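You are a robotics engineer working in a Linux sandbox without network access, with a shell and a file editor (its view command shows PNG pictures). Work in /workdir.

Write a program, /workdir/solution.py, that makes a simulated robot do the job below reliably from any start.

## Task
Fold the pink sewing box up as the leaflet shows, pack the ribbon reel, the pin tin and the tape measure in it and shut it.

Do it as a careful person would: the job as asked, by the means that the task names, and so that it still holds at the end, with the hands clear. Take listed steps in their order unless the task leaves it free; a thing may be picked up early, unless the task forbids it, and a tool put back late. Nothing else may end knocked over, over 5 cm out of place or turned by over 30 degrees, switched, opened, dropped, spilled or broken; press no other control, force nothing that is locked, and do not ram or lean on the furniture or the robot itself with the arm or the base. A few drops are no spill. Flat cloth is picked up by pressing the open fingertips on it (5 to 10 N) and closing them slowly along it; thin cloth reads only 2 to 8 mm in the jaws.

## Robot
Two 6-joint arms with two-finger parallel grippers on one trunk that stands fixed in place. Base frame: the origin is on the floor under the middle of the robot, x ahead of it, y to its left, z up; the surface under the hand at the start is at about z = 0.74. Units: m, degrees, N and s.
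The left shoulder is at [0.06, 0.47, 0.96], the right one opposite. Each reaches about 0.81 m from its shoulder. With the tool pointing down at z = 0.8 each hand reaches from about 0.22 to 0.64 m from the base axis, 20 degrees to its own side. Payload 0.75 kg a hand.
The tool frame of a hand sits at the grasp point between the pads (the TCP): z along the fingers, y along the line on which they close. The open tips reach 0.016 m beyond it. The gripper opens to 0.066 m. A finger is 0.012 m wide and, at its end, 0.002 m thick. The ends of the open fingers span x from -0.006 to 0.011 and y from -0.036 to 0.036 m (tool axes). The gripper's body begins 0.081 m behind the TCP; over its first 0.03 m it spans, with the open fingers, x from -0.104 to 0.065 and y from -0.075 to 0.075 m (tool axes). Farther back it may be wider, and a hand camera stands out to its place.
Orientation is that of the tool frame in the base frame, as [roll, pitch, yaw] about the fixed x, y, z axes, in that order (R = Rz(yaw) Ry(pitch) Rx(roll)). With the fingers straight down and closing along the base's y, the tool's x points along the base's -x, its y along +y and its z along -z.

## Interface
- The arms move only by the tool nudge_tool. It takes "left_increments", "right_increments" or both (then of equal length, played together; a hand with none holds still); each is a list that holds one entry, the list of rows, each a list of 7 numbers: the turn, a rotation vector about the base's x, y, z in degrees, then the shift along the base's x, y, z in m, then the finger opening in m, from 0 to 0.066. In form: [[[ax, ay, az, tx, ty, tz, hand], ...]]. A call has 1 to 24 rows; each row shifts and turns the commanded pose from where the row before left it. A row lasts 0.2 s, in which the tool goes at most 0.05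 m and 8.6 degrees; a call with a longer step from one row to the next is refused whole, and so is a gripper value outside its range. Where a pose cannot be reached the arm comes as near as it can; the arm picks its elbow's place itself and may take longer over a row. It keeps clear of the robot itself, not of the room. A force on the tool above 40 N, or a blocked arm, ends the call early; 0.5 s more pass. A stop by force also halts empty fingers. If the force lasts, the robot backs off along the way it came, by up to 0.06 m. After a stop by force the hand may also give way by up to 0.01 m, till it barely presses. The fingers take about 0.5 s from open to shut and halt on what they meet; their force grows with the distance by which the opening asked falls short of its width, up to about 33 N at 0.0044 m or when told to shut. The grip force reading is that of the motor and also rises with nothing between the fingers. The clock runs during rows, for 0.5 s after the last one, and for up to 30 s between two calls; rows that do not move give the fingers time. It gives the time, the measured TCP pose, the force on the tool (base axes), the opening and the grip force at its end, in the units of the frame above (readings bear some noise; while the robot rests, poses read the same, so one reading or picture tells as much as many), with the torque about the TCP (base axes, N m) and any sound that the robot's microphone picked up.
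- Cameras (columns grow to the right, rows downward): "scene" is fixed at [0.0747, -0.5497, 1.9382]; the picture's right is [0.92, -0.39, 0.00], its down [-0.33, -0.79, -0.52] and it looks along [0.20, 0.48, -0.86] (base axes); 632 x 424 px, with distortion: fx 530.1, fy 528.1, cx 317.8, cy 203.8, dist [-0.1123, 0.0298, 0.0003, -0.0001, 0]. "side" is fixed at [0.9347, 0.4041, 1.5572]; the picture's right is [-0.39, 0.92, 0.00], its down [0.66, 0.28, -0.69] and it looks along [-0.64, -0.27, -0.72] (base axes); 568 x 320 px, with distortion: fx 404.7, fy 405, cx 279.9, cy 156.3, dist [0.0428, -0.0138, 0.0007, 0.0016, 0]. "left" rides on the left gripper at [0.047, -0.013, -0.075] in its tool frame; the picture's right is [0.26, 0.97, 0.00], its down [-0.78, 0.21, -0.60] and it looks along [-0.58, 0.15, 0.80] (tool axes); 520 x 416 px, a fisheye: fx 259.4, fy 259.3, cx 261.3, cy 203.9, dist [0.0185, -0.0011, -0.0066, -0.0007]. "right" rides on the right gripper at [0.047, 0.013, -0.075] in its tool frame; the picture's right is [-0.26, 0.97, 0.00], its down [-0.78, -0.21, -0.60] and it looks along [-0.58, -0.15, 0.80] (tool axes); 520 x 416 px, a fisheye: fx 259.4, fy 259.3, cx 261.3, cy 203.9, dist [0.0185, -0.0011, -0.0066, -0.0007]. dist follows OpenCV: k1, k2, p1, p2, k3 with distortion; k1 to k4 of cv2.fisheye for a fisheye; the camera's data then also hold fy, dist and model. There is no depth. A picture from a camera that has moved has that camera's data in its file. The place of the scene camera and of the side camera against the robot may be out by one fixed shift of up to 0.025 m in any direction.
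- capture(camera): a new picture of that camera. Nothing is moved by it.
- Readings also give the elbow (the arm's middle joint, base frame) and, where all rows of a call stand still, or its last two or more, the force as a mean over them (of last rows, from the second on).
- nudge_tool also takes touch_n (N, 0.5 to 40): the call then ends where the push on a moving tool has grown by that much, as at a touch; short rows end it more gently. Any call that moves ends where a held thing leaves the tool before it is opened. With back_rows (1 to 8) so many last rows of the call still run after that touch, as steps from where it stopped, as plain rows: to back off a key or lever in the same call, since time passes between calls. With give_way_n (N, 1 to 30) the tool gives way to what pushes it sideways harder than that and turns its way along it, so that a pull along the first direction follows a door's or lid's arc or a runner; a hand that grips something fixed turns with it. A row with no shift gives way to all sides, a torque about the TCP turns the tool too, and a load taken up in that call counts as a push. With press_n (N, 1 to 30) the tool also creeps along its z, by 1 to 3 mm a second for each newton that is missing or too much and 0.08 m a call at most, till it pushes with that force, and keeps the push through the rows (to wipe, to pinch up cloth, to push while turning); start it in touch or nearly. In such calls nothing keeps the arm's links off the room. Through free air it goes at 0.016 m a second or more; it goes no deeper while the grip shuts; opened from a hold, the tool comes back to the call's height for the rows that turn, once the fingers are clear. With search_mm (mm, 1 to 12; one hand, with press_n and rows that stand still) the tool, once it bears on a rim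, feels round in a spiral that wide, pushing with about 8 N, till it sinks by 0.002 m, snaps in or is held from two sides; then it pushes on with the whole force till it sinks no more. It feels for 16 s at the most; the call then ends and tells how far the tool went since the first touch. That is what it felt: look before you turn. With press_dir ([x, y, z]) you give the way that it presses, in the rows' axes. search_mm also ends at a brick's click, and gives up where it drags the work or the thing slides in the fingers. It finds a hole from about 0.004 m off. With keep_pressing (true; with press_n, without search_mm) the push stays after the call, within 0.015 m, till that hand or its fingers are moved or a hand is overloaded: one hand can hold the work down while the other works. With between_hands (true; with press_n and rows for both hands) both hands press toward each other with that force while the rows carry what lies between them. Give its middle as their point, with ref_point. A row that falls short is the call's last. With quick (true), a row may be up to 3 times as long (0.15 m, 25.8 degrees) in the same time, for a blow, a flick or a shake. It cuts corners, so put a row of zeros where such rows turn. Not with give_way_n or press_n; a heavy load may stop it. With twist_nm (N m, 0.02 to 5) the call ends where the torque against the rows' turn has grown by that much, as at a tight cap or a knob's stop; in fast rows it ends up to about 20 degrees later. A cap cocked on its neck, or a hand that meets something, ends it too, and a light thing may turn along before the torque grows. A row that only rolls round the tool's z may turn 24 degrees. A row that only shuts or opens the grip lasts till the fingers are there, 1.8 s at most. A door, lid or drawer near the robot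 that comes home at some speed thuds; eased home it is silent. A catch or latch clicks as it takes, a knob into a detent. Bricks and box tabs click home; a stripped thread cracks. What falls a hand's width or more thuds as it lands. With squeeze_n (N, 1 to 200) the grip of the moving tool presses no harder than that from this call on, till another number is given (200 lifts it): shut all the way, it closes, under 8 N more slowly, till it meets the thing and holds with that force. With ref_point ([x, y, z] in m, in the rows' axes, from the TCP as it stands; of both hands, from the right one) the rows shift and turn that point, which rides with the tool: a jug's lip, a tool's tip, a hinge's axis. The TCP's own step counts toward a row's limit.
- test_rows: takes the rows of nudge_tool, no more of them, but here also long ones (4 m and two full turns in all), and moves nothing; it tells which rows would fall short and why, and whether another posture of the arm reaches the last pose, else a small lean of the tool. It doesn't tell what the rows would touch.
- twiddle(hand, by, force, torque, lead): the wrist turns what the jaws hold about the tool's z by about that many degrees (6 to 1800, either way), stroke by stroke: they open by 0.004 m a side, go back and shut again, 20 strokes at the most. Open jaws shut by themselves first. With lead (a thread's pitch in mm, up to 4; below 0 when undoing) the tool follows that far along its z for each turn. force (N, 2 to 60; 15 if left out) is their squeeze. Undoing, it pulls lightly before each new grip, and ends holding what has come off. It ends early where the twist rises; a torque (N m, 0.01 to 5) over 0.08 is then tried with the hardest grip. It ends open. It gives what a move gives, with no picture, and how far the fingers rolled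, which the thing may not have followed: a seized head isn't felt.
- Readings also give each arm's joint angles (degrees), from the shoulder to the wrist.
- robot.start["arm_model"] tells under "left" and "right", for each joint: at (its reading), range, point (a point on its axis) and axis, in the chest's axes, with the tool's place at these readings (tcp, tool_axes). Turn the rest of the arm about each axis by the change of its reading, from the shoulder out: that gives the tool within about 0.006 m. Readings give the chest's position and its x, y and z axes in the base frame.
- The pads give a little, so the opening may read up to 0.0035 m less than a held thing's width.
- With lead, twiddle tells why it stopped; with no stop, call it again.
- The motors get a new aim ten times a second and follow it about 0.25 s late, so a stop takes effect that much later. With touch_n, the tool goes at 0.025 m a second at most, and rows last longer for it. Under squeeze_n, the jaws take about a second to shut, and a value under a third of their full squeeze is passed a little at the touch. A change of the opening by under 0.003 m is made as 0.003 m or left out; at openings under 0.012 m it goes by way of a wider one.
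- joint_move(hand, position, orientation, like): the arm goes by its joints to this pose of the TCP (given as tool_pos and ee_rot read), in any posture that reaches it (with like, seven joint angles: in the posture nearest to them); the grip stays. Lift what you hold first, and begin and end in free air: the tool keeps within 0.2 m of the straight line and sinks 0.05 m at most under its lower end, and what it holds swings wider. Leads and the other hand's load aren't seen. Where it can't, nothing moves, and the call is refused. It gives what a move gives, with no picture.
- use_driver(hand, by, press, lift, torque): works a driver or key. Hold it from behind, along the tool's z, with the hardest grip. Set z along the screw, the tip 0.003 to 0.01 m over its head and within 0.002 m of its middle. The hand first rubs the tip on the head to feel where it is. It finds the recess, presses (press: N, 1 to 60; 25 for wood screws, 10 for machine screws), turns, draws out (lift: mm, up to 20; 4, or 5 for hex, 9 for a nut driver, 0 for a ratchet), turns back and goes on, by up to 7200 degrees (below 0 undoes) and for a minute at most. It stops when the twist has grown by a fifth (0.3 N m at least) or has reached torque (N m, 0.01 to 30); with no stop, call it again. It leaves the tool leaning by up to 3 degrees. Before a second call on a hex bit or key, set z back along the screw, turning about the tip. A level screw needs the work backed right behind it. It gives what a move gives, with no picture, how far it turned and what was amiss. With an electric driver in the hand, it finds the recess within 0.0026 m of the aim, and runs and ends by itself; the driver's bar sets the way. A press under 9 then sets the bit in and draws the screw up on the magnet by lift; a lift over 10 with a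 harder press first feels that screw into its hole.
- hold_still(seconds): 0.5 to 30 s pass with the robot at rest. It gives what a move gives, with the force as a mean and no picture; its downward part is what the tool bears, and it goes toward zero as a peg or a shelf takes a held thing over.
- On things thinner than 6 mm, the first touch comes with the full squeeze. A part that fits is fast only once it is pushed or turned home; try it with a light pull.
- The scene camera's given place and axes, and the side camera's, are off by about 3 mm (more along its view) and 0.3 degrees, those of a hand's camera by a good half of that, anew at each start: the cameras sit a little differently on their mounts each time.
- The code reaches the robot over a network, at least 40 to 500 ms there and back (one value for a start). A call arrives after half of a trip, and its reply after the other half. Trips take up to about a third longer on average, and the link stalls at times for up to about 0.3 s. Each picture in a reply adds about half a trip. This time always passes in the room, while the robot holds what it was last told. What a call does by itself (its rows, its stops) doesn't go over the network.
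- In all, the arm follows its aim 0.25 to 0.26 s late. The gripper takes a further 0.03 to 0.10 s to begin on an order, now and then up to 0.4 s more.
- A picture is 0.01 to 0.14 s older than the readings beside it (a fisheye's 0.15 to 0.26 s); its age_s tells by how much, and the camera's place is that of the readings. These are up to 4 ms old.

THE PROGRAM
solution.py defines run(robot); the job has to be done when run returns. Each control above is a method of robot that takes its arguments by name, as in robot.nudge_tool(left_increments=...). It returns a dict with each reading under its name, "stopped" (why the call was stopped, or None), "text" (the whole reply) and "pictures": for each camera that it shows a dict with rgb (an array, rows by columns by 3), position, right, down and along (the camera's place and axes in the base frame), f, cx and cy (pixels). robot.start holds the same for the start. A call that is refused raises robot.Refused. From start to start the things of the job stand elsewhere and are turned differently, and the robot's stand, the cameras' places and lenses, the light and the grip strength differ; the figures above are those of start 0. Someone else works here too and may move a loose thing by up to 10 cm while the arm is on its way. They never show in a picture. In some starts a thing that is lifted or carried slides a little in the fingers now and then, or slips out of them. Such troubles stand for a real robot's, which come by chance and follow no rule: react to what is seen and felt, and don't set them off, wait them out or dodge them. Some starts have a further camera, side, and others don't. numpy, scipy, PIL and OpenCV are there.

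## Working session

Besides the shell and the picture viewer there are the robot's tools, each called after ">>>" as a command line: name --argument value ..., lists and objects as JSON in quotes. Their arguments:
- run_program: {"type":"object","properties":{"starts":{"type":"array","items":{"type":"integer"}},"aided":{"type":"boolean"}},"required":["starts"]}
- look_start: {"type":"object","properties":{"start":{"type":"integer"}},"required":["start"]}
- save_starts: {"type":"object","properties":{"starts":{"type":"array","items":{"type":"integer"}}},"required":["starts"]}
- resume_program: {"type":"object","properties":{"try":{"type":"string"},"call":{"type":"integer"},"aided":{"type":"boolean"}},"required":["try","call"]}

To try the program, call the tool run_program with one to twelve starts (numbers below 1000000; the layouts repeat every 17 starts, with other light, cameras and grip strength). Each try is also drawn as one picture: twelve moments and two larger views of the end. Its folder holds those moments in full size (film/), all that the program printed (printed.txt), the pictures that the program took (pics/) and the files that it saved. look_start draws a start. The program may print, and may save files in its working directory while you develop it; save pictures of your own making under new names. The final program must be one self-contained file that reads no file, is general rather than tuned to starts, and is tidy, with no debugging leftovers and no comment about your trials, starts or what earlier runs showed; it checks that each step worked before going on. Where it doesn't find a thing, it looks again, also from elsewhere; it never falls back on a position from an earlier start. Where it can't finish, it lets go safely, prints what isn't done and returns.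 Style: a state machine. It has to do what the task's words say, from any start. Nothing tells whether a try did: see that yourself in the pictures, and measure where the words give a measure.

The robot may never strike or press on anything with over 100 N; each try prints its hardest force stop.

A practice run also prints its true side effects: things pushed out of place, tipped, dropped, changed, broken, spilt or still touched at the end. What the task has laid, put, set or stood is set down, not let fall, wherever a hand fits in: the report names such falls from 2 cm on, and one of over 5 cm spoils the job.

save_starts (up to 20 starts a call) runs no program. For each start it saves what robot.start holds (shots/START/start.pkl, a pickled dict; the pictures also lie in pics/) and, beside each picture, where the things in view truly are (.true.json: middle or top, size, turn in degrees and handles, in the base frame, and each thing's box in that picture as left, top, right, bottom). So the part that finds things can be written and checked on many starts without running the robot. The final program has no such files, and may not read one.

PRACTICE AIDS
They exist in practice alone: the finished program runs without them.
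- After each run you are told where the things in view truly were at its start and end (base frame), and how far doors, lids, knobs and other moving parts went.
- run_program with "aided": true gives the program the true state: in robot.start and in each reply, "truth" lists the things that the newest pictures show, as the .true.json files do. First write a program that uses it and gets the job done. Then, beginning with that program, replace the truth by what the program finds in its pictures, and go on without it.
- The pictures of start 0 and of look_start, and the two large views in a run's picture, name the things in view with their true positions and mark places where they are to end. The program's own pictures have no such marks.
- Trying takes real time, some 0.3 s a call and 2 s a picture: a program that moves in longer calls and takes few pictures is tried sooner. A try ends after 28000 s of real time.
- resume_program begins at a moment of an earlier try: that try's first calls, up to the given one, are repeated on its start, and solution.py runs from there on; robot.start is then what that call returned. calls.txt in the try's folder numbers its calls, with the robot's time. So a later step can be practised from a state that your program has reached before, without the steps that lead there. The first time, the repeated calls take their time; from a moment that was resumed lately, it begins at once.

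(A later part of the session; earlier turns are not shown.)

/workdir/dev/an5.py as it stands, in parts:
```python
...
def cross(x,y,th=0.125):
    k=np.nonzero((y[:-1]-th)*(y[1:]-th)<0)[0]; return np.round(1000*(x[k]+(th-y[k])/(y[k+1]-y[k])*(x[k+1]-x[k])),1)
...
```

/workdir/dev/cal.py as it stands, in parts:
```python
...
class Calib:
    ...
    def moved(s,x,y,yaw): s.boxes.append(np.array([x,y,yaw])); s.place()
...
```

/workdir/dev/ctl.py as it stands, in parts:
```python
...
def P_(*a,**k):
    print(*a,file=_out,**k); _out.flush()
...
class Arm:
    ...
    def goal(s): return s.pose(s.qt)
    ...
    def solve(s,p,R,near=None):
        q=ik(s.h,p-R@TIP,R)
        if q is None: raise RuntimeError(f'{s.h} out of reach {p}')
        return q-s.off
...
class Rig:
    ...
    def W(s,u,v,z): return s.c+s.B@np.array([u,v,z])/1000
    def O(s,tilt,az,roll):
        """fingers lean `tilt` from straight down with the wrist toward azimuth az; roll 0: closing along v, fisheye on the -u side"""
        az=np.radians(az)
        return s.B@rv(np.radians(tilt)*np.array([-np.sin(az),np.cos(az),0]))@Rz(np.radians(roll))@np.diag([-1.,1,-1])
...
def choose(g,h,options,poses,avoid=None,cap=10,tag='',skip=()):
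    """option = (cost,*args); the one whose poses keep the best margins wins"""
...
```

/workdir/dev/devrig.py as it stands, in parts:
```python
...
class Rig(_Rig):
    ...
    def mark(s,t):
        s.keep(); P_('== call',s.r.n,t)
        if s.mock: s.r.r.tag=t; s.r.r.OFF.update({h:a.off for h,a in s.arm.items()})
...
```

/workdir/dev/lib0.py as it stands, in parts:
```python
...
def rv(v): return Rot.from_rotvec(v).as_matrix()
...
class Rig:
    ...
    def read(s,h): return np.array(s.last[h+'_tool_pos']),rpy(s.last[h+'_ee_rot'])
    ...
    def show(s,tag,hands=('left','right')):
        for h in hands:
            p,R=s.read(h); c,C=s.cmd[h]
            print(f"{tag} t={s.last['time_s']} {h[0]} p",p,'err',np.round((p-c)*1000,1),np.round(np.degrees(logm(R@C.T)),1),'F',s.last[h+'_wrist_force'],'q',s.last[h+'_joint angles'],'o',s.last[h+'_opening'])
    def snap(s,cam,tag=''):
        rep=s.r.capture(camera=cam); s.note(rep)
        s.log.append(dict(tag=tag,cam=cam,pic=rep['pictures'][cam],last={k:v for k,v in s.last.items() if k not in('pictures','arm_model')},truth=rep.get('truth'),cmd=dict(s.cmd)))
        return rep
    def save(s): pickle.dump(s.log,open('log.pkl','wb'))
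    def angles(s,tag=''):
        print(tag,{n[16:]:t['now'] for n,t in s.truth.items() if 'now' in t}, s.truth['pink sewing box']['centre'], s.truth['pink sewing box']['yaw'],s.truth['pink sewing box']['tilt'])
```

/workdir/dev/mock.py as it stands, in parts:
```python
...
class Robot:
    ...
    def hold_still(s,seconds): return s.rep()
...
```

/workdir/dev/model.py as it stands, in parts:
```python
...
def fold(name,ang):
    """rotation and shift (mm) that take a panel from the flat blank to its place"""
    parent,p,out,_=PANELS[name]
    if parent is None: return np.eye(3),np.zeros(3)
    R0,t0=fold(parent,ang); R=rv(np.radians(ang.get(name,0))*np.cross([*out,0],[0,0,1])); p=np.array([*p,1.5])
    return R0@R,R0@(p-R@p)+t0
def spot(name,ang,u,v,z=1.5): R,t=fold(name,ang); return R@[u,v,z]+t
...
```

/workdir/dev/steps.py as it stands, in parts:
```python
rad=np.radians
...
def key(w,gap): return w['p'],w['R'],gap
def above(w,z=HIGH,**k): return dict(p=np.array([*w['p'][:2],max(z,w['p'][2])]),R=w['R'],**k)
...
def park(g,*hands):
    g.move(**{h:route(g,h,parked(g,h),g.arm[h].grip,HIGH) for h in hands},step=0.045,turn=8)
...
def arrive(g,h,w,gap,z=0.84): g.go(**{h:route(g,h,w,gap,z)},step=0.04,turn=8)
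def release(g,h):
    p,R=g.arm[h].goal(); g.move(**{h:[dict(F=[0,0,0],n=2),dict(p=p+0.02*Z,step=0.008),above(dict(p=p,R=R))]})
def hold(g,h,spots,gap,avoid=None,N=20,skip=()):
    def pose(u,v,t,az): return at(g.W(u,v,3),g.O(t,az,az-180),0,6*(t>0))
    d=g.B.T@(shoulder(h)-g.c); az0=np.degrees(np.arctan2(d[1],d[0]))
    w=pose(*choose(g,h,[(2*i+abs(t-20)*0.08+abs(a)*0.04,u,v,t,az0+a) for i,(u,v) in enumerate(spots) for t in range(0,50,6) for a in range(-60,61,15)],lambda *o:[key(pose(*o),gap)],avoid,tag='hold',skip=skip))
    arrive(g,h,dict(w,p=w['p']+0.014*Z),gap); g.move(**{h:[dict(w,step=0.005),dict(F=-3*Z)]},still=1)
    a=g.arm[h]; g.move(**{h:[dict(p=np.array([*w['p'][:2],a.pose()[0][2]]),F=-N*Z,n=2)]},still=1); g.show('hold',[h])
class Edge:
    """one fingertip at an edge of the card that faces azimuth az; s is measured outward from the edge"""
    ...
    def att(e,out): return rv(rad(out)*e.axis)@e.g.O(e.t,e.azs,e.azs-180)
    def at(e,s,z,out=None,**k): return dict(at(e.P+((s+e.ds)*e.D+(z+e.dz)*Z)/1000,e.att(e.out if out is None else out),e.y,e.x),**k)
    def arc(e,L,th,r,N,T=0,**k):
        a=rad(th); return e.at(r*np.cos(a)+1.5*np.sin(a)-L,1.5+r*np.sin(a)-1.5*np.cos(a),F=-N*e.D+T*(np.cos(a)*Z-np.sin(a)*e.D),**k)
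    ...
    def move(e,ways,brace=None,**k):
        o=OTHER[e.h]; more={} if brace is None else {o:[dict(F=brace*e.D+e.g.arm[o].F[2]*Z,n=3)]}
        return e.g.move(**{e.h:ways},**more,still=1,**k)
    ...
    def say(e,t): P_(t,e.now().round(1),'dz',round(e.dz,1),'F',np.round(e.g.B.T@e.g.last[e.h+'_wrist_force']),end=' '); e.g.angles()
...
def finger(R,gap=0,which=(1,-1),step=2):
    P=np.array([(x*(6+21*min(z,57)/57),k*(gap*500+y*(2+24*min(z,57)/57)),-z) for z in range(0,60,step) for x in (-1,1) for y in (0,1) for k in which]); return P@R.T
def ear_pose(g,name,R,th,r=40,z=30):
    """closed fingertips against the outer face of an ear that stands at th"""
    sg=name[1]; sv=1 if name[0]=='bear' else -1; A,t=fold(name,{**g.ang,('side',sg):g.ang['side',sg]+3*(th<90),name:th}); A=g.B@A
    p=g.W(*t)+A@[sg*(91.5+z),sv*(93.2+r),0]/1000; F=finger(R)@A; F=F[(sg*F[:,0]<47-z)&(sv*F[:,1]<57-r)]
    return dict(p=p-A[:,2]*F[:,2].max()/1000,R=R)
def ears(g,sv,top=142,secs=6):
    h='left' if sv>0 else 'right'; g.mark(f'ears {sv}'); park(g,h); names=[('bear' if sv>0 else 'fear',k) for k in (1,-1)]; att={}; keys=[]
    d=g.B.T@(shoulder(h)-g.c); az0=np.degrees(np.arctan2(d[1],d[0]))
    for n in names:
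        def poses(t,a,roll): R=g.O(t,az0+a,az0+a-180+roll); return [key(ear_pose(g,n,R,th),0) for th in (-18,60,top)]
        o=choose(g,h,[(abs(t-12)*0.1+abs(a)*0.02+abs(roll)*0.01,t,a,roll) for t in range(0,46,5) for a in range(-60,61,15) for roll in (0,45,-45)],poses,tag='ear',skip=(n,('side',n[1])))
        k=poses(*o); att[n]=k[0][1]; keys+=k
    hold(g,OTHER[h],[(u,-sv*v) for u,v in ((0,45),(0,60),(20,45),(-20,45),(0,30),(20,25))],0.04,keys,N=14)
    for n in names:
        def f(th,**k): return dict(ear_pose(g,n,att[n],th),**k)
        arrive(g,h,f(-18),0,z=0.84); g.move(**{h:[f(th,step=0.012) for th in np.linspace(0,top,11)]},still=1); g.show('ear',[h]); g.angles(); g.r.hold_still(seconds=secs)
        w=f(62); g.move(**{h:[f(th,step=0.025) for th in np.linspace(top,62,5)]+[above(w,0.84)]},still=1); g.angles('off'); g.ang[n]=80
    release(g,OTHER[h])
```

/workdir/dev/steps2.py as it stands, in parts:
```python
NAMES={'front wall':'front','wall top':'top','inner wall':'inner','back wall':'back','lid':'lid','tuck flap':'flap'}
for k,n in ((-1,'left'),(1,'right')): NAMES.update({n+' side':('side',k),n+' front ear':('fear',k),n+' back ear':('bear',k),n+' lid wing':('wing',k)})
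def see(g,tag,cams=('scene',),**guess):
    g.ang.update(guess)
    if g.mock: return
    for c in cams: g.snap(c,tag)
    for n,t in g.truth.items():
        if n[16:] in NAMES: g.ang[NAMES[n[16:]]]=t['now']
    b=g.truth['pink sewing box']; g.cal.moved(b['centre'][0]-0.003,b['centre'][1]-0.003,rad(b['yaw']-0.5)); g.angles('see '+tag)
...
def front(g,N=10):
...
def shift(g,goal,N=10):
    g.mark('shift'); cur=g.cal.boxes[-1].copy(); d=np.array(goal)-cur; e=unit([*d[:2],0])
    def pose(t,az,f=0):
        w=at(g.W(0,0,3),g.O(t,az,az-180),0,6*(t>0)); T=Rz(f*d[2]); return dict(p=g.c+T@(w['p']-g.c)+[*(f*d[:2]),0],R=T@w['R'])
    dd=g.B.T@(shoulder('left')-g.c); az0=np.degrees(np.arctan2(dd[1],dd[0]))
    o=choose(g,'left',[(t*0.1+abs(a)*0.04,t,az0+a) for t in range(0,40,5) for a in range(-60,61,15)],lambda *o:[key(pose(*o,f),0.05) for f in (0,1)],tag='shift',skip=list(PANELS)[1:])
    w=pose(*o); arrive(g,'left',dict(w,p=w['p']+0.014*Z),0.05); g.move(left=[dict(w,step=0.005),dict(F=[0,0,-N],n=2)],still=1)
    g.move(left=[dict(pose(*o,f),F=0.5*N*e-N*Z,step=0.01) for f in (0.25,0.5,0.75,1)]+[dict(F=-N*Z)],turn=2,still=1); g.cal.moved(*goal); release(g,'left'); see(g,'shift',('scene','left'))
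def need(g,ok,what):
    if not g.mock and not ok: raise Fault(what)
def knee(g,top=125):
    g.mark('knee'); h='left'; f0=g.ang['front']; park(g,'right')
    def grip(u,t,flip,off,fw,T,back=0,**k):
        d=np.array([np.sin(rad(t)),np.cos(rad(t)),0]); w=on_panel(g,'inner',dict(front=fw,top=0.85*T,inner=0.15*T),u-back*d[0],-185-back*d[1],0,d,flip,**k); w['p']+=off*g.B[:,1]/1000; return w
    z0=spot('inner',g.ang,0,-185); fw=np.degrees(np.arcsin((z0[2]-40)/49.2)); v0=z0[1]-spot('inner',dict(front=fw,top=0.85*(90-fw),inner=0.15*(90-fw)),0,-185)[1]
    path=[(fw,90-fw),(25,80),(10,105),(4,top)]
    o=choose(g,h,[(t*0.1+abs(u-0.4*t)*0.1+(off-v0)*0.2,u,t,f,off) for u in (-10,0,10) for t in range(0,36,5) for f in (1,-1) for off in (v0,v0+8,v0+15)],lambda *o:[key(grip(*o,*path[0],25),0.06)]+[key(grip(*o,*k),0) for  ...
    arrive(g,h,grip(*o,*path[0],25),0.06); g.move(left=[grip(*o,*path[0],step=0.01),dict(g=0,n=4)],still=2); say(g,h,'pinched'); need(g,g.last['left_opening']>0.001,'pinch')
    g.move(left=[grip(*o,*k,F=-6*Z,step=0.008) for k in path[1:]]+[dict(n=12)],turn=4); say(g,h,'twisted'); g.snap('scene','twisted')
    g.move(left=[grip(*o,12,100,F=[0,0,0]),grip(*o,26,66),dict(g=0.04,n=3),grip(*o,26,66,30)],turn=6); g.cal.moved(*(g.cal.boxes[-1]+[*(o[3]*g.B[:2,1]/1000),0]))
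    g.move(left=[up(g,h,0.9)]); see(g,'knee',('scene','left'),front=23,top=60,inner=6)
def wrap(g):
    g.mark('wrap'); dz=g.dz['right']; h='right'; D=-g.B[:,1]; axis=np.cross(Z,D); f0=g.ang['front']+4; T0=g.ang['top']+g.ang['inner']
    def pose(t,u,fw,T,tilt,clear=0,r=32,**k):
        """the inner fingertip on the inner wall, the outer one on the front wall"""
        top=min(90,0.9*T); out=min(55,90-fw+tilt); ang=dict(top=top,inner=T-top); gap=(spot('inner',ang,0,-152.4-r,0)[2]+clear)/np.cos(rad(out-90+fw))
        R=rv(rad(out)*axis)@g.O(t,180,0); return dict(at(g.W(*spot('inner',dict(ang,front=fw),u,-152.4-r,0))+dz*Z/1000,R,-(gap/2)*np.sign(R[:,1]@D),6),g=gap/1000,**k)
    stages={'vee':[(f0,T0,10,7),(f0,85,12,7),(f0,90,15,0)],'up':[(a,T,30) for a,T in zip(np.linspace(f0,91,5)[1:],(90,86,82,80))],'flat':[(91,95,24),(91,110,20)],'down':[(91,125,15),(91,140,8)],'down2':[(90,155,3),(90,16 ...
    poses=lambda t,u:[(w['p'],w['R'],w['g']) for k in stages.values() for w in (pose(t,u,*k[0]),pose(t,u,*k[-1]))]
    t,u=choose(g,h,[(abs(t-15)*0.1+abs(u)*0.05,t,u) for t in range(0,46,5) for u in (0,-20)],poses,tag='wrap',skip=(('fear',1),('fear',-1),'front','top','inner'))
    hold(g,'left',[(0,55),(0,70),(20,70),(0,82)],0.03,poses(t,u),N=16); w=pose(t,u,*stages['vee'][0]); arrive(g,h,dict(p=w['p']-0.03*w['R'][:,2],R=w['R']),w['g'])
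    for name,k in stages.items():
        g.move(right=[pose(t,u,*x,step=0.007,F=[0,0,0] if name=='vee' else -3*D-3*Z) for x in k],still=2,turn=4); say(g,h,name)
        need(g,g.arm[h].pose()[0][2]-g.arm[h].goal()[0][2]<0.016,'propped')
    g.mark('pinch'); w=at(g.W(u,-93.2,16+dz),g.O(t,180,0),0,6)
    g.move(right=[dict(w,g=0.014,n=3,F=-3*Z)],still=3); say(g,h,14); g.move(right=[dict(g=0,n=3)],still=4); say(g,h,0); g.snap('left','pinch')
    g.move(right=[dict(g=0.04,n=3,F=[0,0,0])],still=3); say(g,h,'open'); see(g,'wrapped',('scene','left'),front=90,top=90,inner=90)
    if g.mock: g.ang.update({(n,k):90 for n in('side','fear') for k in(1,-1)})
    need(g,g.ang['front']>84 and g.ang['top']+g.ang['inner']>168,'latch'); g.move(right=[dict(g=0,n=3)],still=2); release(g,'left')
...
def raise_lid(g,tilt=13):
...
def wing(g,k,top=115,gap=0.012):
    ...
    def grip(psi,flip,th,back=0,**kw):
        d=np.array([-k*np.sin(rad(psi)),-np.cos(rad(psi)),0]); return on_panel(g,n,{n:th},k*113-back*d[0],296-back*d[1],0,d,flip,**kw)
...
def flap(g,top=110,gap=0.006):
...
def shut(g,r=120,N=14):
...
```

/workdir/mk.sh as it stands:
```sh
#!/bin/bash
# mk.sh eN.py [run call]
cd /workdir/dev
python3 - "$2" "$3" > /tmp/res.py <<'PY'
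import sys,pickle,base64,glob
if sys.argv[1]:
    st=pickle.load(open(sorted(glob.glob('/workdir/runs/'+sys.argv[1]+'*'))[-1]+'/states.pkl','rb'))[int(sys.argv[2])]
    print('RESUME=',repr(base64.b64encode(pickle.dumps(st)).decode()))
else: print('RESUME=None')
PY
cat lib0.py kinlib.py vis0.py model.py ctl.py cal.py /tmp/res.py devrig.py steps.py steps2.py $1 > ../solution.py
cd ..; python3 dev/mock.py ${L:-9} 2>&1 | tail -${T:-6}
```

View /workdir/runs/028_start15/film.png

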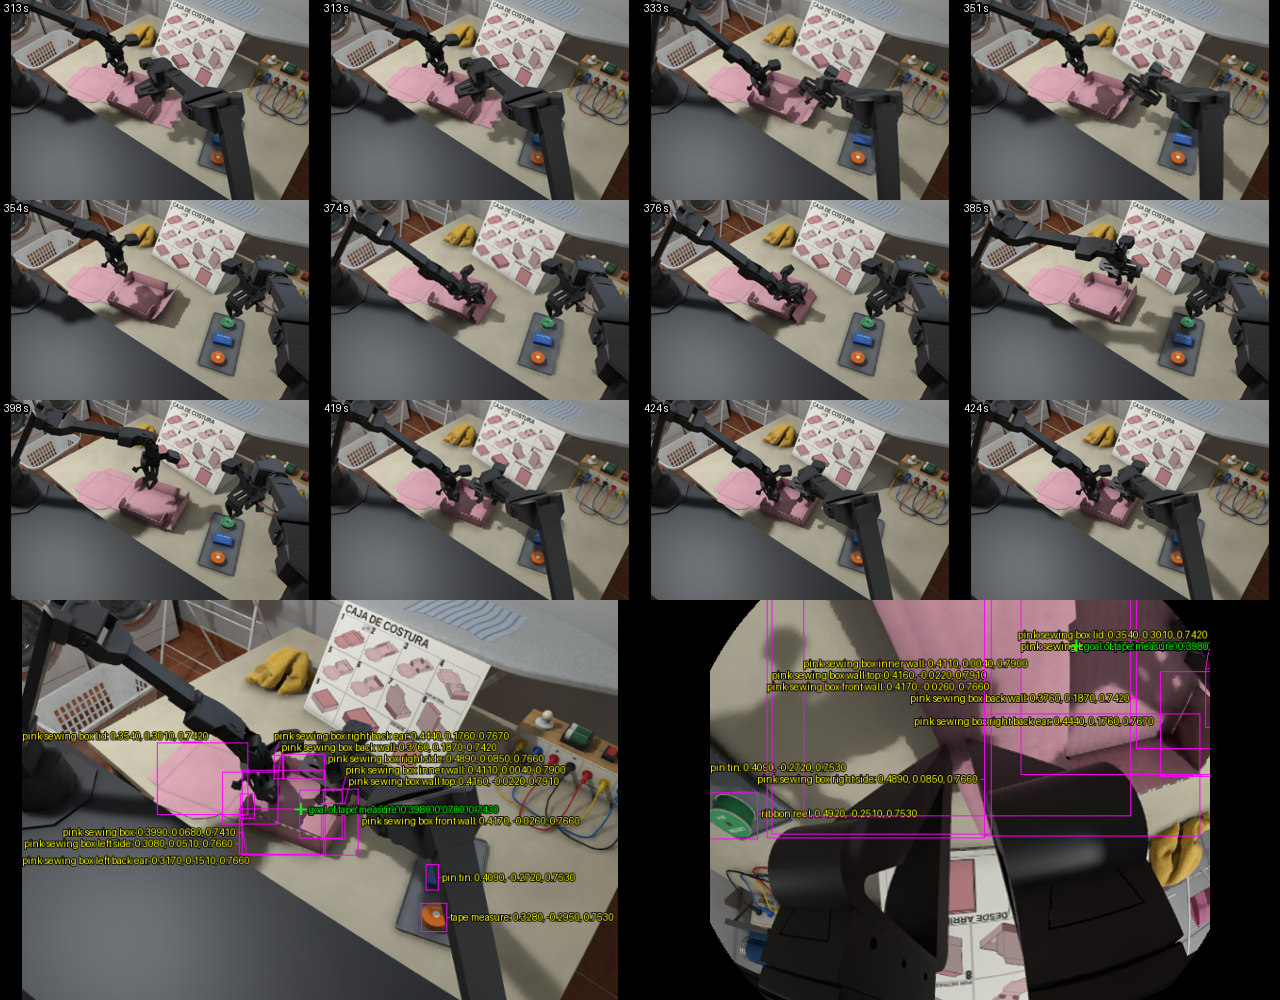

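View /workdir/start0/pics/000_scene.png

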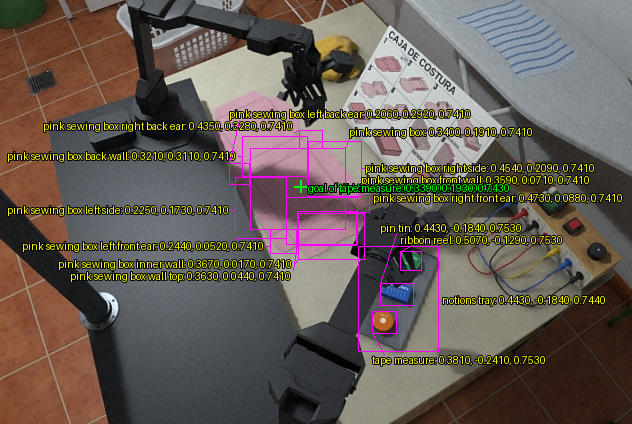

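```bash
cd /workdir; sed -i "s/'tuck flap'/'lid flap'/" dev/steps2.py; L=15 T=40 ./mk.sh e18.py 025 106; nproc; free -g
```

```text
[(5, 'sing', 'ear')]
start 15 calls 147 time 610.5
2
               total        used        free      shared  buff/cache   available
Mem:               3           0           3           0           0           3
Swap:              0           0           0
```

>>> resume_program --try "025_start15" --call 106 --aided true

```text
start 15: the program ran to its end; ended at 444 s after 98 calls; force stops 0; side effects: sewing box inner is still touched; picture: runs/029_start15/film.png
truly, at the start (base frame, m): pink sewing box middle [0.404, 0.082, 0.741], turned -2.0 degrees; ribbon reel middle [0.492, -0.251, 0.753], turned -86.0 degrees; pink sewing box inside top [0.404, 0.084, 0.743], turned -2.0 degrees; pin tin middle [0.409, -0.272, 0.753], turned -72.0 degrees; tape measure middle [0.328, -0.295, 0.753], turned -66.0 degrees; pink sewing box left side middle [0.287, 0.086, 0.741], turned to 0.0 degrees (shut 90.0, open 0.0); notions tray middle [0.409, -0.272, 0.744], turned -76.0 degrees; pink sewing box left front ear middle [0.283, -0.037, 0.741], turned to -0.0 degrees (shut 90.0, open 0.0); pink sewing box front wall middle [0.399, -0.039, 0.741], turned to -0.0 degrees (shut 90.0, open 0.0); pink sewing box wall top middle [0.399, -0.067, 0.741], turned to -0.0 degrees (shut 90.0, open 0.0); pink sewing box left back ear middle [0.292, 0.206, 0.741], turned to 0.0 degrees (shut 90.0, open 0.0); pink sewing box inner wall middle [0.398, -0.095, 0.741], turned to 0.0 degrees (shut 90.0, open 0.0); pink sewing box back wall middle [0.408, 0.203, 0.741], turned to -0.0 degrees (shut 90.0, open 0.0); pink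 sewing box right side middle [0.52, 0.078, 0.741], turned to 0.0 degrees (shut 90.0, open 0.0); pink sewing box right front ear middle [0.515, -0.044, 0.741], turned to -0.0 degrees (shut 90.0, open 0.0); black test lead middle [0.717, -0.45, 0.758]
truly, at the end (base frame, m): pink sewing box middle [0.384, 0.178, 0.742], turned -8.0 degrees; ribbon reel middle [0.492, -0.251, 0.753], turned -86.0 degrees; pink sewing box inside top [0.385, 0.18, 0.743], turned -8.0 degrees; pin tin middle [0.409, -0.272, 0.753], turned -72.0 degrees; tape measure middle [0.328, -0.295, 0.753], turned -66.0 degrees; pink sewing box inner wall middle [0.358, 0.004, 0.741], turned to 0.1 degrees (shut 90.0, open 0.0); pink sewing box wall top middle [0.362, 0.031, 0.742], turned to -0.1 degrees (shut 90.0, open 0.0); pink sewing box front wall middle [0.366, 0.059, 0.742], turned to -0.0 degrees (shut 90.0, open 0.0); pink sewing box right front ear middle [0.457, 0.044, 0.766], turned to 4.3 degrees (shut 90.0, open 0.0); pink sewing box left front ear middle [0.255, 0.081, 0.764], turned to -41.0 degrees (shut 90.0, open 0.0); pink sewing box left side middle [0.291, 0.192, 0.766], turned to 84.1 degrees (shut 90.0, open 0.0); pink sewing box right side middle [0.478, 0.165, 0.766], turned to 83.3 degrees (shut 90.0, open 0.0); notions tray middle [0.409, -0.272, 0.744], turned -76.0 degrees; pink sewing box back wall middle [0.402, 0.298, 0.742], turned to -0.0 degrees (shut 90.0, open 0.0); pink sewing box left back ear middle [0.311, 0.311, 0.766], turned to 4.3 degrees (shut 90.0, open 0.0); pink sewing box right back ear middle [0.5, 0.283, 0.765], turned to -10.0 degrees (shut 90.0, open 0.0)
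truly, parts that move: pink sewing box left side turns from 90 (shut) to 0 (open) degrees: 0 at the start, 0 to 159.4 on the way, 84.1 at the end; pink sewing box left front ear turns from 90 (shut) to 0 (open) degrees: -0 at the start, -73.9 to -0 on the way, -41 at the end; pink sewing box front wall turns from 90 (shut) to 0 (open) degrees: -0 at the start, -11.9 to 4.4 on the way, -0 at the end; pink sewing box wall top turns from 90 (shut) to 0 (open) degrees: -0 at the start, -0.5 to 6.9 on the way, -0.1 at the end; pink sewing box left back ear turns from 90 (shut) to 0 (open) degrees: 0 at the start, -73.9 to 25 on the way, 4.3 at the end; pink sewing box inner wall turns from 90 (shut) to 0 (open) degrees: 0 at the start, -1 to 2.6 on the way, 0.1 at the end; pink sewing box back wall turns from 90 (shut) to 0 (open) degrees: -0 at the start, -6.4 to 8.7 on the way, -0 at the end; pink sewing box right side turns from 90 (shut) to 0 (open) degrees: 0 at the start, 0 to 158.9 on the way, 83.3 at the end
```

```bash
cd /workdir; cat runs/029_start15/out.txt | cut -c1-260
```

```text
== call 106 again 1
  choose edge left [141  20  16  20   1] 10 ok
  choose hold right [-25.  -50.   36.  -82.8] 10 ok
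hold t=232.0 r p [-28.1 -47.    8.1] err [-2.5 -1.8 -0.3] [-0.4  0.   0.8] F [12.3 12.7  3.8] q [ 51  59  59  43  45 -80] o 0.0396
135 [-75.9  29.5] dz 4.5 F [14. -7. -3.]     {'ls': 80.3, 'lfe': -0.9, 'lbe': -0.9, 'rs': 134.4, 'rfe': -0.9, 'llw': 1.4, 'rlw': 1.4, 'rbe': -1.0} [0.391, 0.132, 0.741] 10.0 0
145 [-78.5  28.1] dz 4.5 F [17. -8. -1.]     {'ls': 80.3, 'lfe': -0.9, 'lbe': -0.9, 'rs': 137.1, 'rfe': -5.0, 'llw': 1.4, 'rlw': 1.4, 'rbe': -5.0} [0.39, 0.132, 0.741] 10.0 0
   see over {'ls': 80.3, 'lfe': -0.9, 'lbe': -0.9, 'rs': 137.1, 'rfe': -5.0, 'llw': 1.4, 'rlw': 1.4, 'rbe': -5.0} [0.39, 0.132, 0.741] 10.0 0
152 [-80.7  25.5] dz 4.5 F [ 8. -1. 12.]     {'ls': 80.3, 'lfe': -0.9, 'lbe': -0.9, 'rs': 142.8, 'rfe': -17.6, 'llw': 1.4, 'rlw': 1.4, 'rbe': -17.6} [0.39, 0.132, 0.741] 10.0 0
   see over {'ls': 80.3, 'lfe': -0.9, 'lbe': -0.9, 'rs': 142.8, 'rfe': -17.6, 'llw': 1.4, 'rlw': 1.4, 'rbe': -17.6} [0.39, 0.132, 0.741] 10.0 0
160 [-82.   22.9] dz 4.5 F [ 6.  0. 17.]     {'ls': 80.3, 'lfe': -0.9, 'lbe': -0.9, 'rs': 147.0, 'rfe': -27.9, 'llw': 1.4, 'rlw': 1.4, 'rbe': -27.9} [0.39, 0.132, 0.741] 10.0 0
   see over {'ls': 80.3, 'lfe': -0.9, 'lbe': -0.9, 'rs': 147.0, 'rfe': -27.9, 'llw': 1.4, 'rlw': 1.4, 'rbe': -27.9} [0.39, 0.132, 0.741] 10.0 0
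168 [-82.6  19.9] dz 4.5 F [ 5.  1. 18.]     {'ls': 80.3, 'lfe': -0.9, 'lbe': -0.9, 'rs': 151.3, 'rfe': -44.3, 'llw': 1.4, 'rlw': 1.4, 'rbe': -44.3} [0.39, 0.132, 0.741] 10.0 0
   see over {'ls': 80.3, 'lfe': -0.9, 'lbe': -0.9, 'rs': 151.3, 'rfe': -44.3, 'llw': 1.4, 'rlw': 1.4, 'rbe': -44.3} [0.39, 0.132, 0.741] 10.0 0
   held {'ls': 80.3, 'lfe': -0.9, 'lbe': -0.9, 'rs': 158.9, 'rfe': -72.2, 'llw': 1.4, 'rlw': 1.4, 'rbe': -72.1} [0.39, 0.132, 0.741] 10.0 0
off [-23.6 120.7] dz 4.5 F [-1. -0. -6.]     {'ls': 80.3, 'lfe': -0.9, 'lbe': -0.9, 'rs': 94.3, 'rfe': -39.5, 'llw': 1.4, 'rlw': 1.3, 'rbe': -39.6} [0.39, 0.132, 0.741] 10.0 0
   see again {'ls': 80.3, 'lfe': -0.9, 'lbe': -0.9, 'rs': 94.3, 'rfe': -39.5, 'llw': 1.4, 'rlw': 1.3, 'rbe': -39.6} [0.39, 0.132, 0.742] 10.0 0
== call 122 again -1
  choose edge right [-141  -20   16   24    1] 10 ok
  choose hold left [ 25.   50.   36.  109.3] 10 ok
hold t=266.6 l p [25.8 48.9 11.2] err [-0.9  3.5 -0.1] [ 0.7 -0.   0.7] F [ 5.8 -7.4  2.7] q [  32   30  123  108   17 -128] o 0.04
135 [-77.3  27.3] dz 4.5 F [-15. -14.   7.]     {'ls': 135.8, 'lfe': -2.4, 'lbe': -2.4, 'rs': 94.3, 'rfe': -39.5, 'llw': 1.4, 'rlw': 1.3, 'rbe': -39.6} [0.389, 0.135, 0.741] 11.0 0
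145 [-81.4  24. ] dz 4.5 F [-14. -11.  11.]     {'ls': 142.0, 'lfe': -15.9, 'lbe': -15.8, 'rs': 94.2, 'rfe': -39.5, 'llw': 1.4, 'rlw': 1.3, 'rbe': -39.6} [0.389, 0.136, 0.741] 11.0 0
   see over {'ls': 142.0, 'lfe': -15.9, 'lbe': -15.8, 'rs': 94.2, 'rfe': -39.5, 'llw': 1.4, 'rlw': 1.3, 'rbe': -39.6} [0.389, 0.136, 0.741] 11.0 0
152 [-83.7  21.6] dz 4.5 F [-13. -11.  11.]     {'ls': 145.9, 'lfe': -26.2, 'lbe': -26.1, 'rs': 94.2, 'rfe': -39.5, 'llw': 1.4, 'rlw': 1.3, 'rbe': -39.6} [0.39, 0.136, 0.741] 11.0 0
   see over {'ls': 145.9, 'lfe': -26.2, 'lbe': -26.1, 'rs': 94.2, 'rfe': -39.5, 'llw': 1.4, 'rlw': 1.3, 'rbe': -39.6} [0.39, 0.136, 0.741] 11.0 0
160 [-86.   18.7] dz 4.5 F [-14. -12.  13.]     {'ls': 150.4, 'lfe': -41.6, 'lbe': -41.5, 'rs': 94.2, 'rfe': -39.5, 'llw': 1.4, 'rlw': 1.3, 'rbe': -39.6} [0.39, 0.137, 0.741] 11.0 0
   see over {'ls': 150.4, 'lfe': -41.6, 'lbe': -41.5, 'rs': 94.2, 'rfe': -39.5, 'llw': 1.4, 'rlw': 1.3, 'rbe': -39.6} [0.39, 0.137, 0.741] 11.0 0
168 [-88.5  13.4] dz 4.5 F [-10. -12.  14.]     {'ls': 159.1, 'lfe': -72.2, 'lbe': -72.2, 'rs': 94.2, 'rfe': -39.5, 'llw': 1.4, 'rlw': 1.3, 'rbe': -39.6} [0.39, 0.137, 0.741] 11.0 0
   see over {'ls': 159.1, 'lfe': -72.2, 'lbe': -72.2, 'rs': 94.2, 'rfe': -39.5, 'llw': 1.4, 'rlw': 1.3, 'rbe': -39.6} [0.39, 0.137, 0.741] 11.0 0
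   held {'ls': 159.4, 'lfe': -73.9, 'lbe': -73.9, 'rs': 94.2, 'rfe': -39.5, 'llw': 1.4, 'rlw': 1.3, 'rbe': -39.6} [0.39, 0.137, 0.741] 11.0 0
off [-24.8 118.8] dz 4.5 F [ 0. -1. -6.]     {'ls': 95.0, 'lfe': -41.2, 'lbe': -41.3, 'rs': 94.2, 'rfe': -39.5, 'llw': 1.4, 'rlw': 1.3, 'rbe': -39.5} [0.39, 0.137, 0.741] 11.0 0
   see again {'ls': 95.0, 'lfe': -41.2, 'lbe': -41.3, 'rs': 94.2, 'rfe': -39.5, 'llw': 1.4, 'rlw': 1.3, 'rbe': -39.5} [0.39, 0.137, 0.742] 11.0 0
== call 138 ears 1
  choose ear left [10  0  0] 10 ok
  choose ear left [10  0  0] 10 ok
  choose hold right [  0.  -60.   42.  -98.9] 10 ok
hold t=303.2 r p [ -2.3 -58.1   9.2] err [-3.  -2.5 -0.3] [-0.5  0.   0.3] F [11.  10.6  2.8] q [ 50  55  70  55  31 -82] o 0.0398
ear t=311.5 l p [37.4 69.5 11.4] err [-16.6  -0.6 -17.5] [ 0.9  3.2 -0.9] F [-6.6  7.7  2.4] q [ 34  32 105   5  38 -11] o 0.0
    {'ls': 94.9, 'lfe': -41.2, 'fw': 0.8, 'lbe': -41.2, 'rs': 94.4, 'rfe': -39.6, 'llw': 1.4, 'rlw': 1.3, 'rbe': -9.7} [0.393, 0.131, 0.741] 9.0 0
   off {'ls': 94.9, 'lfe': -41.2, 'fw': 0.8, 'lbe': -41.2, 'rs': 94.4, 'rfe': -39.6, 'llw': 1.4, 'rlw': 1.3, 'rbe': -9.7} [0.393, 0.131, 0.741] 9.0 0
ear t=327.1 l p [-53.4  77.6  25. ] err [ 1.7  8.7 -3.4] [0.8 1.  1.2] F [-6.4 18.4  5.1] q [ 45  22 122   0  29   6] o 0.0
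    {'ls': 106.7, 'lfe': -41.1, 'fw': 1.4, 'lbe': 25.0, 'bw': -6.4, 'rs': 94.2, 'rfe': -39.6, 'ld': 5.1, 'llw': 1.3, 'rlw': 1.3, 'rbe': -9.7} [0.415, 0.115, 0.744] 1.0 1
   off {'ls': 95.2, 'lfe': -41.1, 'fw': 0.9, 'lbe': 4.5, 'bw': -0.6, 'rs': 94.2, 'rfe': -39.6, 'llw': 1.3, 'rlw': 1.3, 'rbe': -9.7} [0.421, 0.113, 0.742] 0.0 0
   see bears {'ls': 95.1, 'lfe': -41.1, 'fw': 0.9, 'lbe': 4.5, 'rs': 94.2, 'rfe': -39.6, 'llw': 1.3, 'rlw': 1.3, 'rbe': -9.7} [0.421, 0.113, 0.742] 0.0 0
== call 156 ears -1
  choose ear right [30  0  0] 10 ok
  choose ear right [10  0  0] 10 ok
  choose hold left [  0.   60.    6.  165.3] 10 hand
hold t=349.6 l p [ 7.3 57.7  7.2] err [ 1.5 -0.8  0.1] [-0.1 -0.4 -0.3] F [ 7.6 -4.6  2.2] q [40 38 94 -4 43 32] o 0.0399
ear t=358.5 r p [ 72.6 -80.6  31.2] err [ 16.5 -10.6   2.2] [-0.3 -0.7 -1.1] F [ -5.  -21.3  11.7] q [ 48  54  61   9  32 -14] o 0.0
    {'ls': 84.1, 'lfe': -41.0, 'fw': -11.6, 'wt': 6.8, 'lbe': 4.4, 'iw': 2.5, 'bw': 2.4, 'rs': 116.3, 'rfe': 25.1, 'llw': 1.3, 'rlw': 1.3, 'rbe': -10.0} [0.411, 0.155, 0.746] 4.0 2
   off {'ls': 84.1, 'lfe': -41.0, 'fw': -0.7, 'wt': 1.3, 'lbe': 4.4, 'iw': 1.3, 'rs': 94.6, 'rfe': 4.5, 'llw': 1.3, 'rlw': 1.3, 'rbe': -10.0} [0.387, 0.161, 0.742] -7.0 0
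ear t=375.3 r p [-50.9 -75.2  29.3] err [ 1.1 -1.7  1.2] [-0.2 -0.4 -0.1] F [ -8.3 -15.4   2.5] q [59 52 60  2 55  1] o 0.0
    {'ls': 84.1, 'lfe': -41.0, 'fw': -0.7, 'wt': 1.3, 'lbe': 4.4, 'iw': 1.3, 'rs': 94.6, 'rfe': 4.5, 'llw': 1.3, 'rlw': 1.3, 'rbe': -10.0} [0.387, 0.161, 0.742] -7.0 0
   off {'ls': 84.1, 'lfe': -41.0, 'fw': -0.7, 'wt': 1.3, 'lbe': 4.4, 'iw': 1.3, 'rs': 94.6, 'rfe': 4.5, 'llw': 1.3, 'rlw': 1.3, 'rbe': -10.0} [0.387, 0.161, 0.742] -7.0 0
   see start {'ls': 84.1, 'lfe': -41.0, 'fw': -0.7, 'wt': 1.3, 'lbe': 4.4, 'iw': 1.3, 'rs': 94.6, 'rfe': 4.5, 'llw': 1.3, 'rlw': 1.3, 'rbe': -10.0} [0.387, 0.161, 0.742] -7.0 0
== call 176 front
  choose edge right [   0.  -200.5   24.    28.    -1. ] 10 ok
  choose hold left [  0.   60.   18.  143.6] 10 ok
hold t=397.6 l p [ 3.4 56.8  8.6] err [-1.2  0.2  0.3] [0.3 0.  0.2] F [10.4 -4.4  2.9] q [ 36  27 119   7  18 -10] o 0.0399
down [6.9 0. ] dz 2.8 F [ -5. -12.  10.]     {'ls': 84.1, 'lfe': -41.0, 'wt': 1.3, 'lbe': 4.4, 'iw': 1.3, 'rs': 94.6, 'rfe': 4.4, 'llw': 1.3, 'rlw': 1.3, 'rbe': -10.0} [0.385, 0.162, 0.741] -6.0 0
push [-13.3   3.8] dz 2.8 F [ -2. -10.   4.]     {'ls': 84.1, 'lfe': -41.0, 'fw': 1.5, 'wt': 1.9, 'lbe': 4.3, 'iw': 1.9, 'rs': 93.1, 'rfe': 4.4, 'llw': 1.3, 'rlw': 1.3, 'rbe': -10.0} [0.38, 0.174, 0.742] -9.0 0
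18 [-24.4  41.5] dz 2.8 F [ 0. -1. -7.]     {'ls': 84.1, 'lfe': -41.0, 'fw': 0.7, 'lbe': 4.3, 'iw': -1.0, 'rs': 83.3, 'rfe': 4.4, 'llw': 1.3, 'rlw': 1.3, 'rbe': -10.0} [0.382, 0.185, 0.742] -9.0 0
off [9.7 1.3] dz 2.8 F [-1. -4.  4.]     {'ls': 84.1, 'lfe': -41.0, 'fw': 0.7, 'lbe': 4.3, 'iw': -0.9, 'rs': 83.3, 'rfe': 4.4, 'llw': 1.3, 'rlw': 1.3, 'rbe': -10.0} [0.383, 0.186, 0.741] -9.0 0
in [-8.5  3.3] dz 2.8 F [ -2. -11.   4.]     {'ls': 84.1, 'lfe': -41.0, 'fw': 0.7, 'lbe': 4.3, 'iw': -0.9, 'rs': 83.3, 'rfe': 4.4, 'llw': 1.3, 'rlw': 1.3, 'rbe': -10.0} [0.383, 0.187, 0.741] -9.0 0
35 [-34.6  55.4] dz 2.8 F [ 0. -2. -7.]     {'ls': 84.1, 'lfe': -41.0, 'fw': 0.7, 'lbe': 4.3, 'iw': -0.9, 'rs': 83.3, 'rfe': 4.4, 'llw': 1.3, 'rlw': 1.3, 'rbe': -10.0} [0.383, 0.187, 0.741] -9.0 0
95 [-124.    93.7] dz 2.8 F [ -6. -21.   1.]     {'ls': 84.1, 'lfe': -41.0, 'fw': 0.7, 'lbe': 4.3, 'iw': -0.8, 'rs': 83.3, 'rfe': 4.4, 'llw': 1.3, 'rlw': 1.3, 'rbe': -10.0} [0.383, 0.187, 0.741] -9.0 0
off [-3.1 61.5] dz 2.8 F [ 3. 14. -6.]     {'ls': 84.1, 'lfe': -41.0, 'fw': 0.7, 'lbe': 4.3, 'iw': -0.8, 'rs': 83.3, 'rfe': 4.3, 'llw': 1.3, 'rlw': 1.3, 'rbe': -10.0} [0.383, 0.188, 0.741] -9.0 0
   see front {'ls': 84.1, 'lfe': -41.0, 'fw': 0.7, 'lbe': 4.3, 'iw': -0.8, 'rs': 83.3, 'rfe': 4.3, 'llw': 1.3, 'rlw': 1.3, 'rbe': -10.0} [0.384, 0.188, 0.742] -9.0 0
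== call 198 knee
  choose knee left [  0.    0.    1.  -55.1] 10 ok
pinched [   2.  -184.8    6.3] err [2.  0.2 4.1] 0.0 22.8 [-1.  1.  9.]     {'ls': 84.1, 'lfe': -41.0, 'lbe': 4.3, 'rs': 83.3, 'rfe': 4.3, 'llw': 1.3, 'rlw': 1.3, 'rbe': -10.0} [0.384, 0.178, 0.742] -8.0 0
FAULT pinch
```

```bash
cd /workdir/dev; python3 -c "import mujoco" 2>&1 | tail -1
python3 - <<'EOF'
s=open('steps.py').read()
s=s.replace("a=g.arm[h]; g.move(**{h:[dict(p=np.array([*w['p'][:2],a.pose()[0][2]]),F=-N*Z,n=2)]},still=1); g.show('hold',[h])",
"a=g.arm[h]; a.qt=a.solve(np.array([*w['p'][:2],a.pose()[0][2]-0.001]),w['R']); g.move(**{h:[dict(F=-N*Z,n=2)]},still=1); g.show('hold',[h])")
s=s.replace("def ears(g,sv,top=142,secs=6):","""def side_pose(g,sg,R,th,v,z=30):
    A,t=fold(('side',sg),{('side',sg):th}); A=g.B@A; F=finger(R)@A; F=F[sg*F[:,0]<49-z]
    return dict(p=g.W(*t)+A@[sg*(91.5+z),v,-F[:,2].max()]/1000,R=R)
def ears(g,sv,top=142,secs=6):""")
s=s.replace("""        w=f(62); g.move(**{h:[f(th,step=0.025) for th in np.linspace(top,62,5)]+[above(w,0.84)]},still=1); g.angles('off'); g.ang[n]=80""",
"""        ways=[f(th,step=0.025) for th in np.linspace(top,55,5)]
        if sv<0:
            g.move(**{h:ways+[f(10),side_pose(g,n[1],att[n],62,-115),side_pose(g,n[1],att[n],62,-75)]},still=1); g.angles('round')
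            g.move(**{h:[dict(side_pose(g,n[1],att[n],95,-75),step=0.008)]},still=1); g.angles('nudged'); ways=[side_pose(g,n[1],att[n],70,-75)]
        g.move(**{h:ways+[above(ways[-1],0.84)]},still=1); g.angles('off'); g.ang[n]=80""")
open('steps.py','w').write(s)
s=open('steps2.py').read()
a=s.index("def wrap(g):"); b=s.index("    g.mark('pinch')")
s=s[:a]+'''def wrap(g):
    g.mark('wrap'); dz=g.dz['right']; h='right'; D=-g.B[:,1]; axis=np.cross(Z,D)
    def pose(t,u,fw,s,out,gap,**k):
        """the outer fingertip s up the front wall, the inner one over the inner wall"""
        R=rv(rad(out)*axis)@g.O(t,180,0); return dict(at(g.W(*spot('front',dict(front=fw),u,-96.5-s,0))+dz*Z/1000,R,(gap/2)*np.sign(R[:,1]@D),6),g=gap/1000,**k)
    stages={'vee':[(15,72,55,44),(22,50,55,44),(35,41,55,44)],'half':[(50,39,55,44),(70,39,55,44)],'up':[(80,39,55,44),(92,39,55,44)],'roll':[(92,39,35,44),(92,39,16,43)],'over':[(91,37,0,41)],'down':[(91,26,0,35)],'down2':[(90,19,0,25)]}
    poses=lambda t,u:[(w['p'],w['R'],w['g']) for k in stages.values() for w in (pose(t,u,*k[0]),pose(t,u,*k[-1]))]
    t,u=choose(g,h,[(abs(t-15)*0.1+abs(u)*0.05,t,u) for t in range(0,46,5) for u in (0,-20)],poses,tag='wrap',skip=(('fear',1),('fear',-1),'front','top','inner'))
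    hold(g,'left',[(0,55),(0,70),(20,70),(0,82)],0.03,poses(t,u),N=16); w=pose(t,u,*stages['vee'][0]); arrive(g,h,dict(p=w['p']-0.02*w['R'][:,2],R=w['R']),w['g'])
    for name,k in stages.items():
        g.move(right=[pose(t,u,*x,step=0.007,F=[0,0,0] if name=='vee' else -5*D if x[2]>50 else -3*D-4*Z) for x in k],still=2,turn=4); say(g,h,name)
        need(g,g.arm[h].pose()[0][2]-g.arm[h].goal()[0][2]<0.014,'propped')
'''+s[b:]
s=s.replace("def knee(g,top=125):","def knee(g,top=112):").replace("path=[(fw,90-fw),(25,80),(10,105),(4,top)]","path=[(fw,90-fw),(25,80),(12,100),(6,top)]")
s=s.replace("grip(*o,12,100,F=[0,0,0]),grip(*o,26,66),dict(g=0.04,n=3),grip(*o,26,66,30)","grip(*o,14,92,F=[0,0,0]),grip(*o,28,60),dict(g=0.04,n=3),grip(*o,28,60,30)")
open('steps2.py','w').write(s)
EOF
cat > e19.py <<'EOF'
def again(g,sg,dz):
    h='left' if sg>0 else 'right'; L=49.5; g.mark(f'again {sg}'); park(g,h)
    e=Edge(g,h,[(sg*141,sg*v) for v in (20,40,60)],90-90*sg,16,[(-20,35),(-78,23),(-84,12),(-23,120)],skip=[(n,sg) for n in('side','fear','bear')]); hold(g,OTHER[h],[(-sg*u,-sg*v) for u,v in ((0,50),(25,50),(25,65),(45,65))],0.04,e.keys,N=14); e.dz=dz
    arrive(g,h,e.arc(L,55,40,0),0.066); e.move([e.arc(L,th,36,0,4,step=0.009) for th in (75,90,110,125,135)],brace=2); e.say(135)
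    for th in (144,147,150,153,156,159):
        e.move([e.arc(L,th,38,0,6,step=0.004),dict(n=2)]); e.say(th); see(g,'over',())
        if g.ang['side',sg]>142.8 or np.linalg.norm(g.last[h+'_wrist_force'])>32: break
    g.r.hold_still(seconds=7); g.snap('scene','held'); g.angles('held')
    e.move([e.arc(L,th,38,0,step=0.012) for th in (140,125,100,75,60)]+[e.at(-23,70),e.at(-23,120)],brace=0); e.say('off'); release(g,OTHER[h]); see(g,'again')
def run(robot):
    g=Rig(robot); g.ang={('side',1):80,('side',-1):80}; g.cal.moved(0.391,0.131,rad(9))
    try:
        again(g,1,4.5); again(g,-1,1.5)
        ears(g,1,top=138); see(g,'bears'); need(g,min(g.ang['bear',k] for k in (1,-1))>60,'bears'); ears(g,-1,top=132); see(g,'start'); need(g,min(g.ang['fear',k] for k in (1,-1))>60,'fears')
        front(g); need(g,g.ang['front']>30,'front'); knee(g); shift(g,(0.39,0.06,rad(10))); wrap(g)
        raise_lid(g); wing(g,1); wing(g,-1); flap(g); release(g,'right'); shut(g)
        g.mark('end')
    except Fault as e: P_('FAULT',e); g.snap('scene','fault')
    finally: g.save()
EOF
cd ..; L=15 T=40 ./mk.sh e19.py 025 106; grep -n "down \[" runs/025_start15/out.txt | cut -c1-80
```

```text
[(5, 'sing', 'ear')]
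Traceback (most recent call last):
  File "/workdir/dev/mock.py", line 53, in <module>
    r=Robot(int(i)%17); r.mock=True; r.OFF=OFF; M['run'](r); print('start',i,'calls',r.n,'time',r.cur['time_s'])
                                                ~~~~~~~~^^^
  File "/workdir/solution.py", line 647, in run
    ears(g,1,top=138); see(g,'bears'); need(g,min(g.ang['bear',k] for k in (1,-1))>60,'bears'); ears(g,-1,top=132); see(g,'start'); need(g,min(g.ang['fear',k] for k in (1,-1))>60,'fears')
                                                                                                ~~~~^^^^^^^^^^^^^^
  File "/workdir/solution.py", line 511, in ears
    g.move(**{h:ways+[f(10),side_pose(g,n[1],att[n],62,-115),side_pose(g,n[1],att[n],62,-75)]},still=1); g.angles('round')
    ~~~~~~^^^^^^^^^^^^^^^^^^^^^^^^^^^^^^^^^^^^^^^^^^^^^^^^^^^^^^^^^^^^^^^^^^^^^^^^^^^^^^^^^^^^^^^^^^^^^
  File "/workdir/solution.py", line 372, in move
    def move(s,*a,**k): r=super().move(*a,**k); s.keep(); return r
                          ~~~~~~~~~~~~^^^^^^^^
  File "/workdir/solution.py", line 215, in move
    pl={h:s.arm[h].plan(w,step,turn) for h,w in (('left',left),('right',right)) if w}
          ~~~~~~~~~~~~~^^^^^^^^^^^^^
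  File "/workdir/solution.py", line 197, in plan
    p2=w.get('p',p); R2=w.get('R',R); F2=np.asarray(w.get('F',F),float); g0=g; g=w.get('g',g); a=logm(R2@R.T); q0=qt; q2=s.solve(p2,R2)
                                                                                                                         ~~~~~~~^^^^^^^
  File "/workdir/solution.py", line 192, in solve
    if q is None: raise RuntimeError(f'{s.h} out of reach {p}')
                  ^^^^^^^^^^^^^^^^^^^^^^^^^^^^^^^^^^^^^^^^^^^^^
RuntimeError: right out of reach [0.5668 0.0829 0.7358]
15:down [8.5 0. ] dz 3.7 F [ -6. -12.  13.]     {} [0.389, 0.134, 0.742] 9.0 0
25:down [12.5  0. ] dz 5.5 F [-10.  10.  13.]     {'fw': 0.8, 'rs': 8.7, 'rlw': 
35:down [11.  0.] dz 5.5 F [-17.  14.  13.]     {'ls': 7.5, 'fw': 0.9, 'lbe': 0.
46:down [8. 0.] dz 3.5 F [ -7. -10.  12.]     {'ls': 7.5, 'lbe': 0.7, 'rs': 80.5
```

```bash
cd /workdir/dev; python3 - <<'EOF'
s=open('steps.py').read()
a=s.index("def side_pose"); b=s.index("def ears(")
s=s[:a]+'''def side_pose(g,sg,R,th,v,z=38):
    F=finger(R)@g.B; F=F[F[:,2]<51-z]
    return dict(p=g.W(sg*(93+49.5*np.cos(rad(th))-(sg*F[:,0]).min()),v,z),R=R)
'''+s[b:]
s=s.replace("return [key(ear_pose(g,n,R,th),0) for th in (-18,60,top)]","return [key(ear_pose(g,n,R,th),0) for th in (-18,60,top)]+[key(side_pose(g,n[1],R,62,-75),0)]*(sv<0)")
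open('steps.py','w').write(s)
EOF
cd ..; L=15 T=40 ./mk.sh e19.py 025 106; grep choose /tmp/mock/out.txt
```

```text
[(-21, 'reach', 'ear')]
start 15 calls 40 time 314.8
  choose edge left [141  20  16  20   1] 10 ok
  choose hold right [-25.  -50.   36.  -82.8] 10 ok
  choose edge right [-141  -20   16   24    1] 10 ok
  choose hold left [ 25.   50.   36.  110.3] 10 ok
  choose ear left [10  0  0] 10 ok
  choose ear left [ 10 -15   0] 10 ok
  choose hold right [   0.   -60.    24.  -142.8] 10 ok
  choose ear right [ 45 -15   0] -21 reach
```

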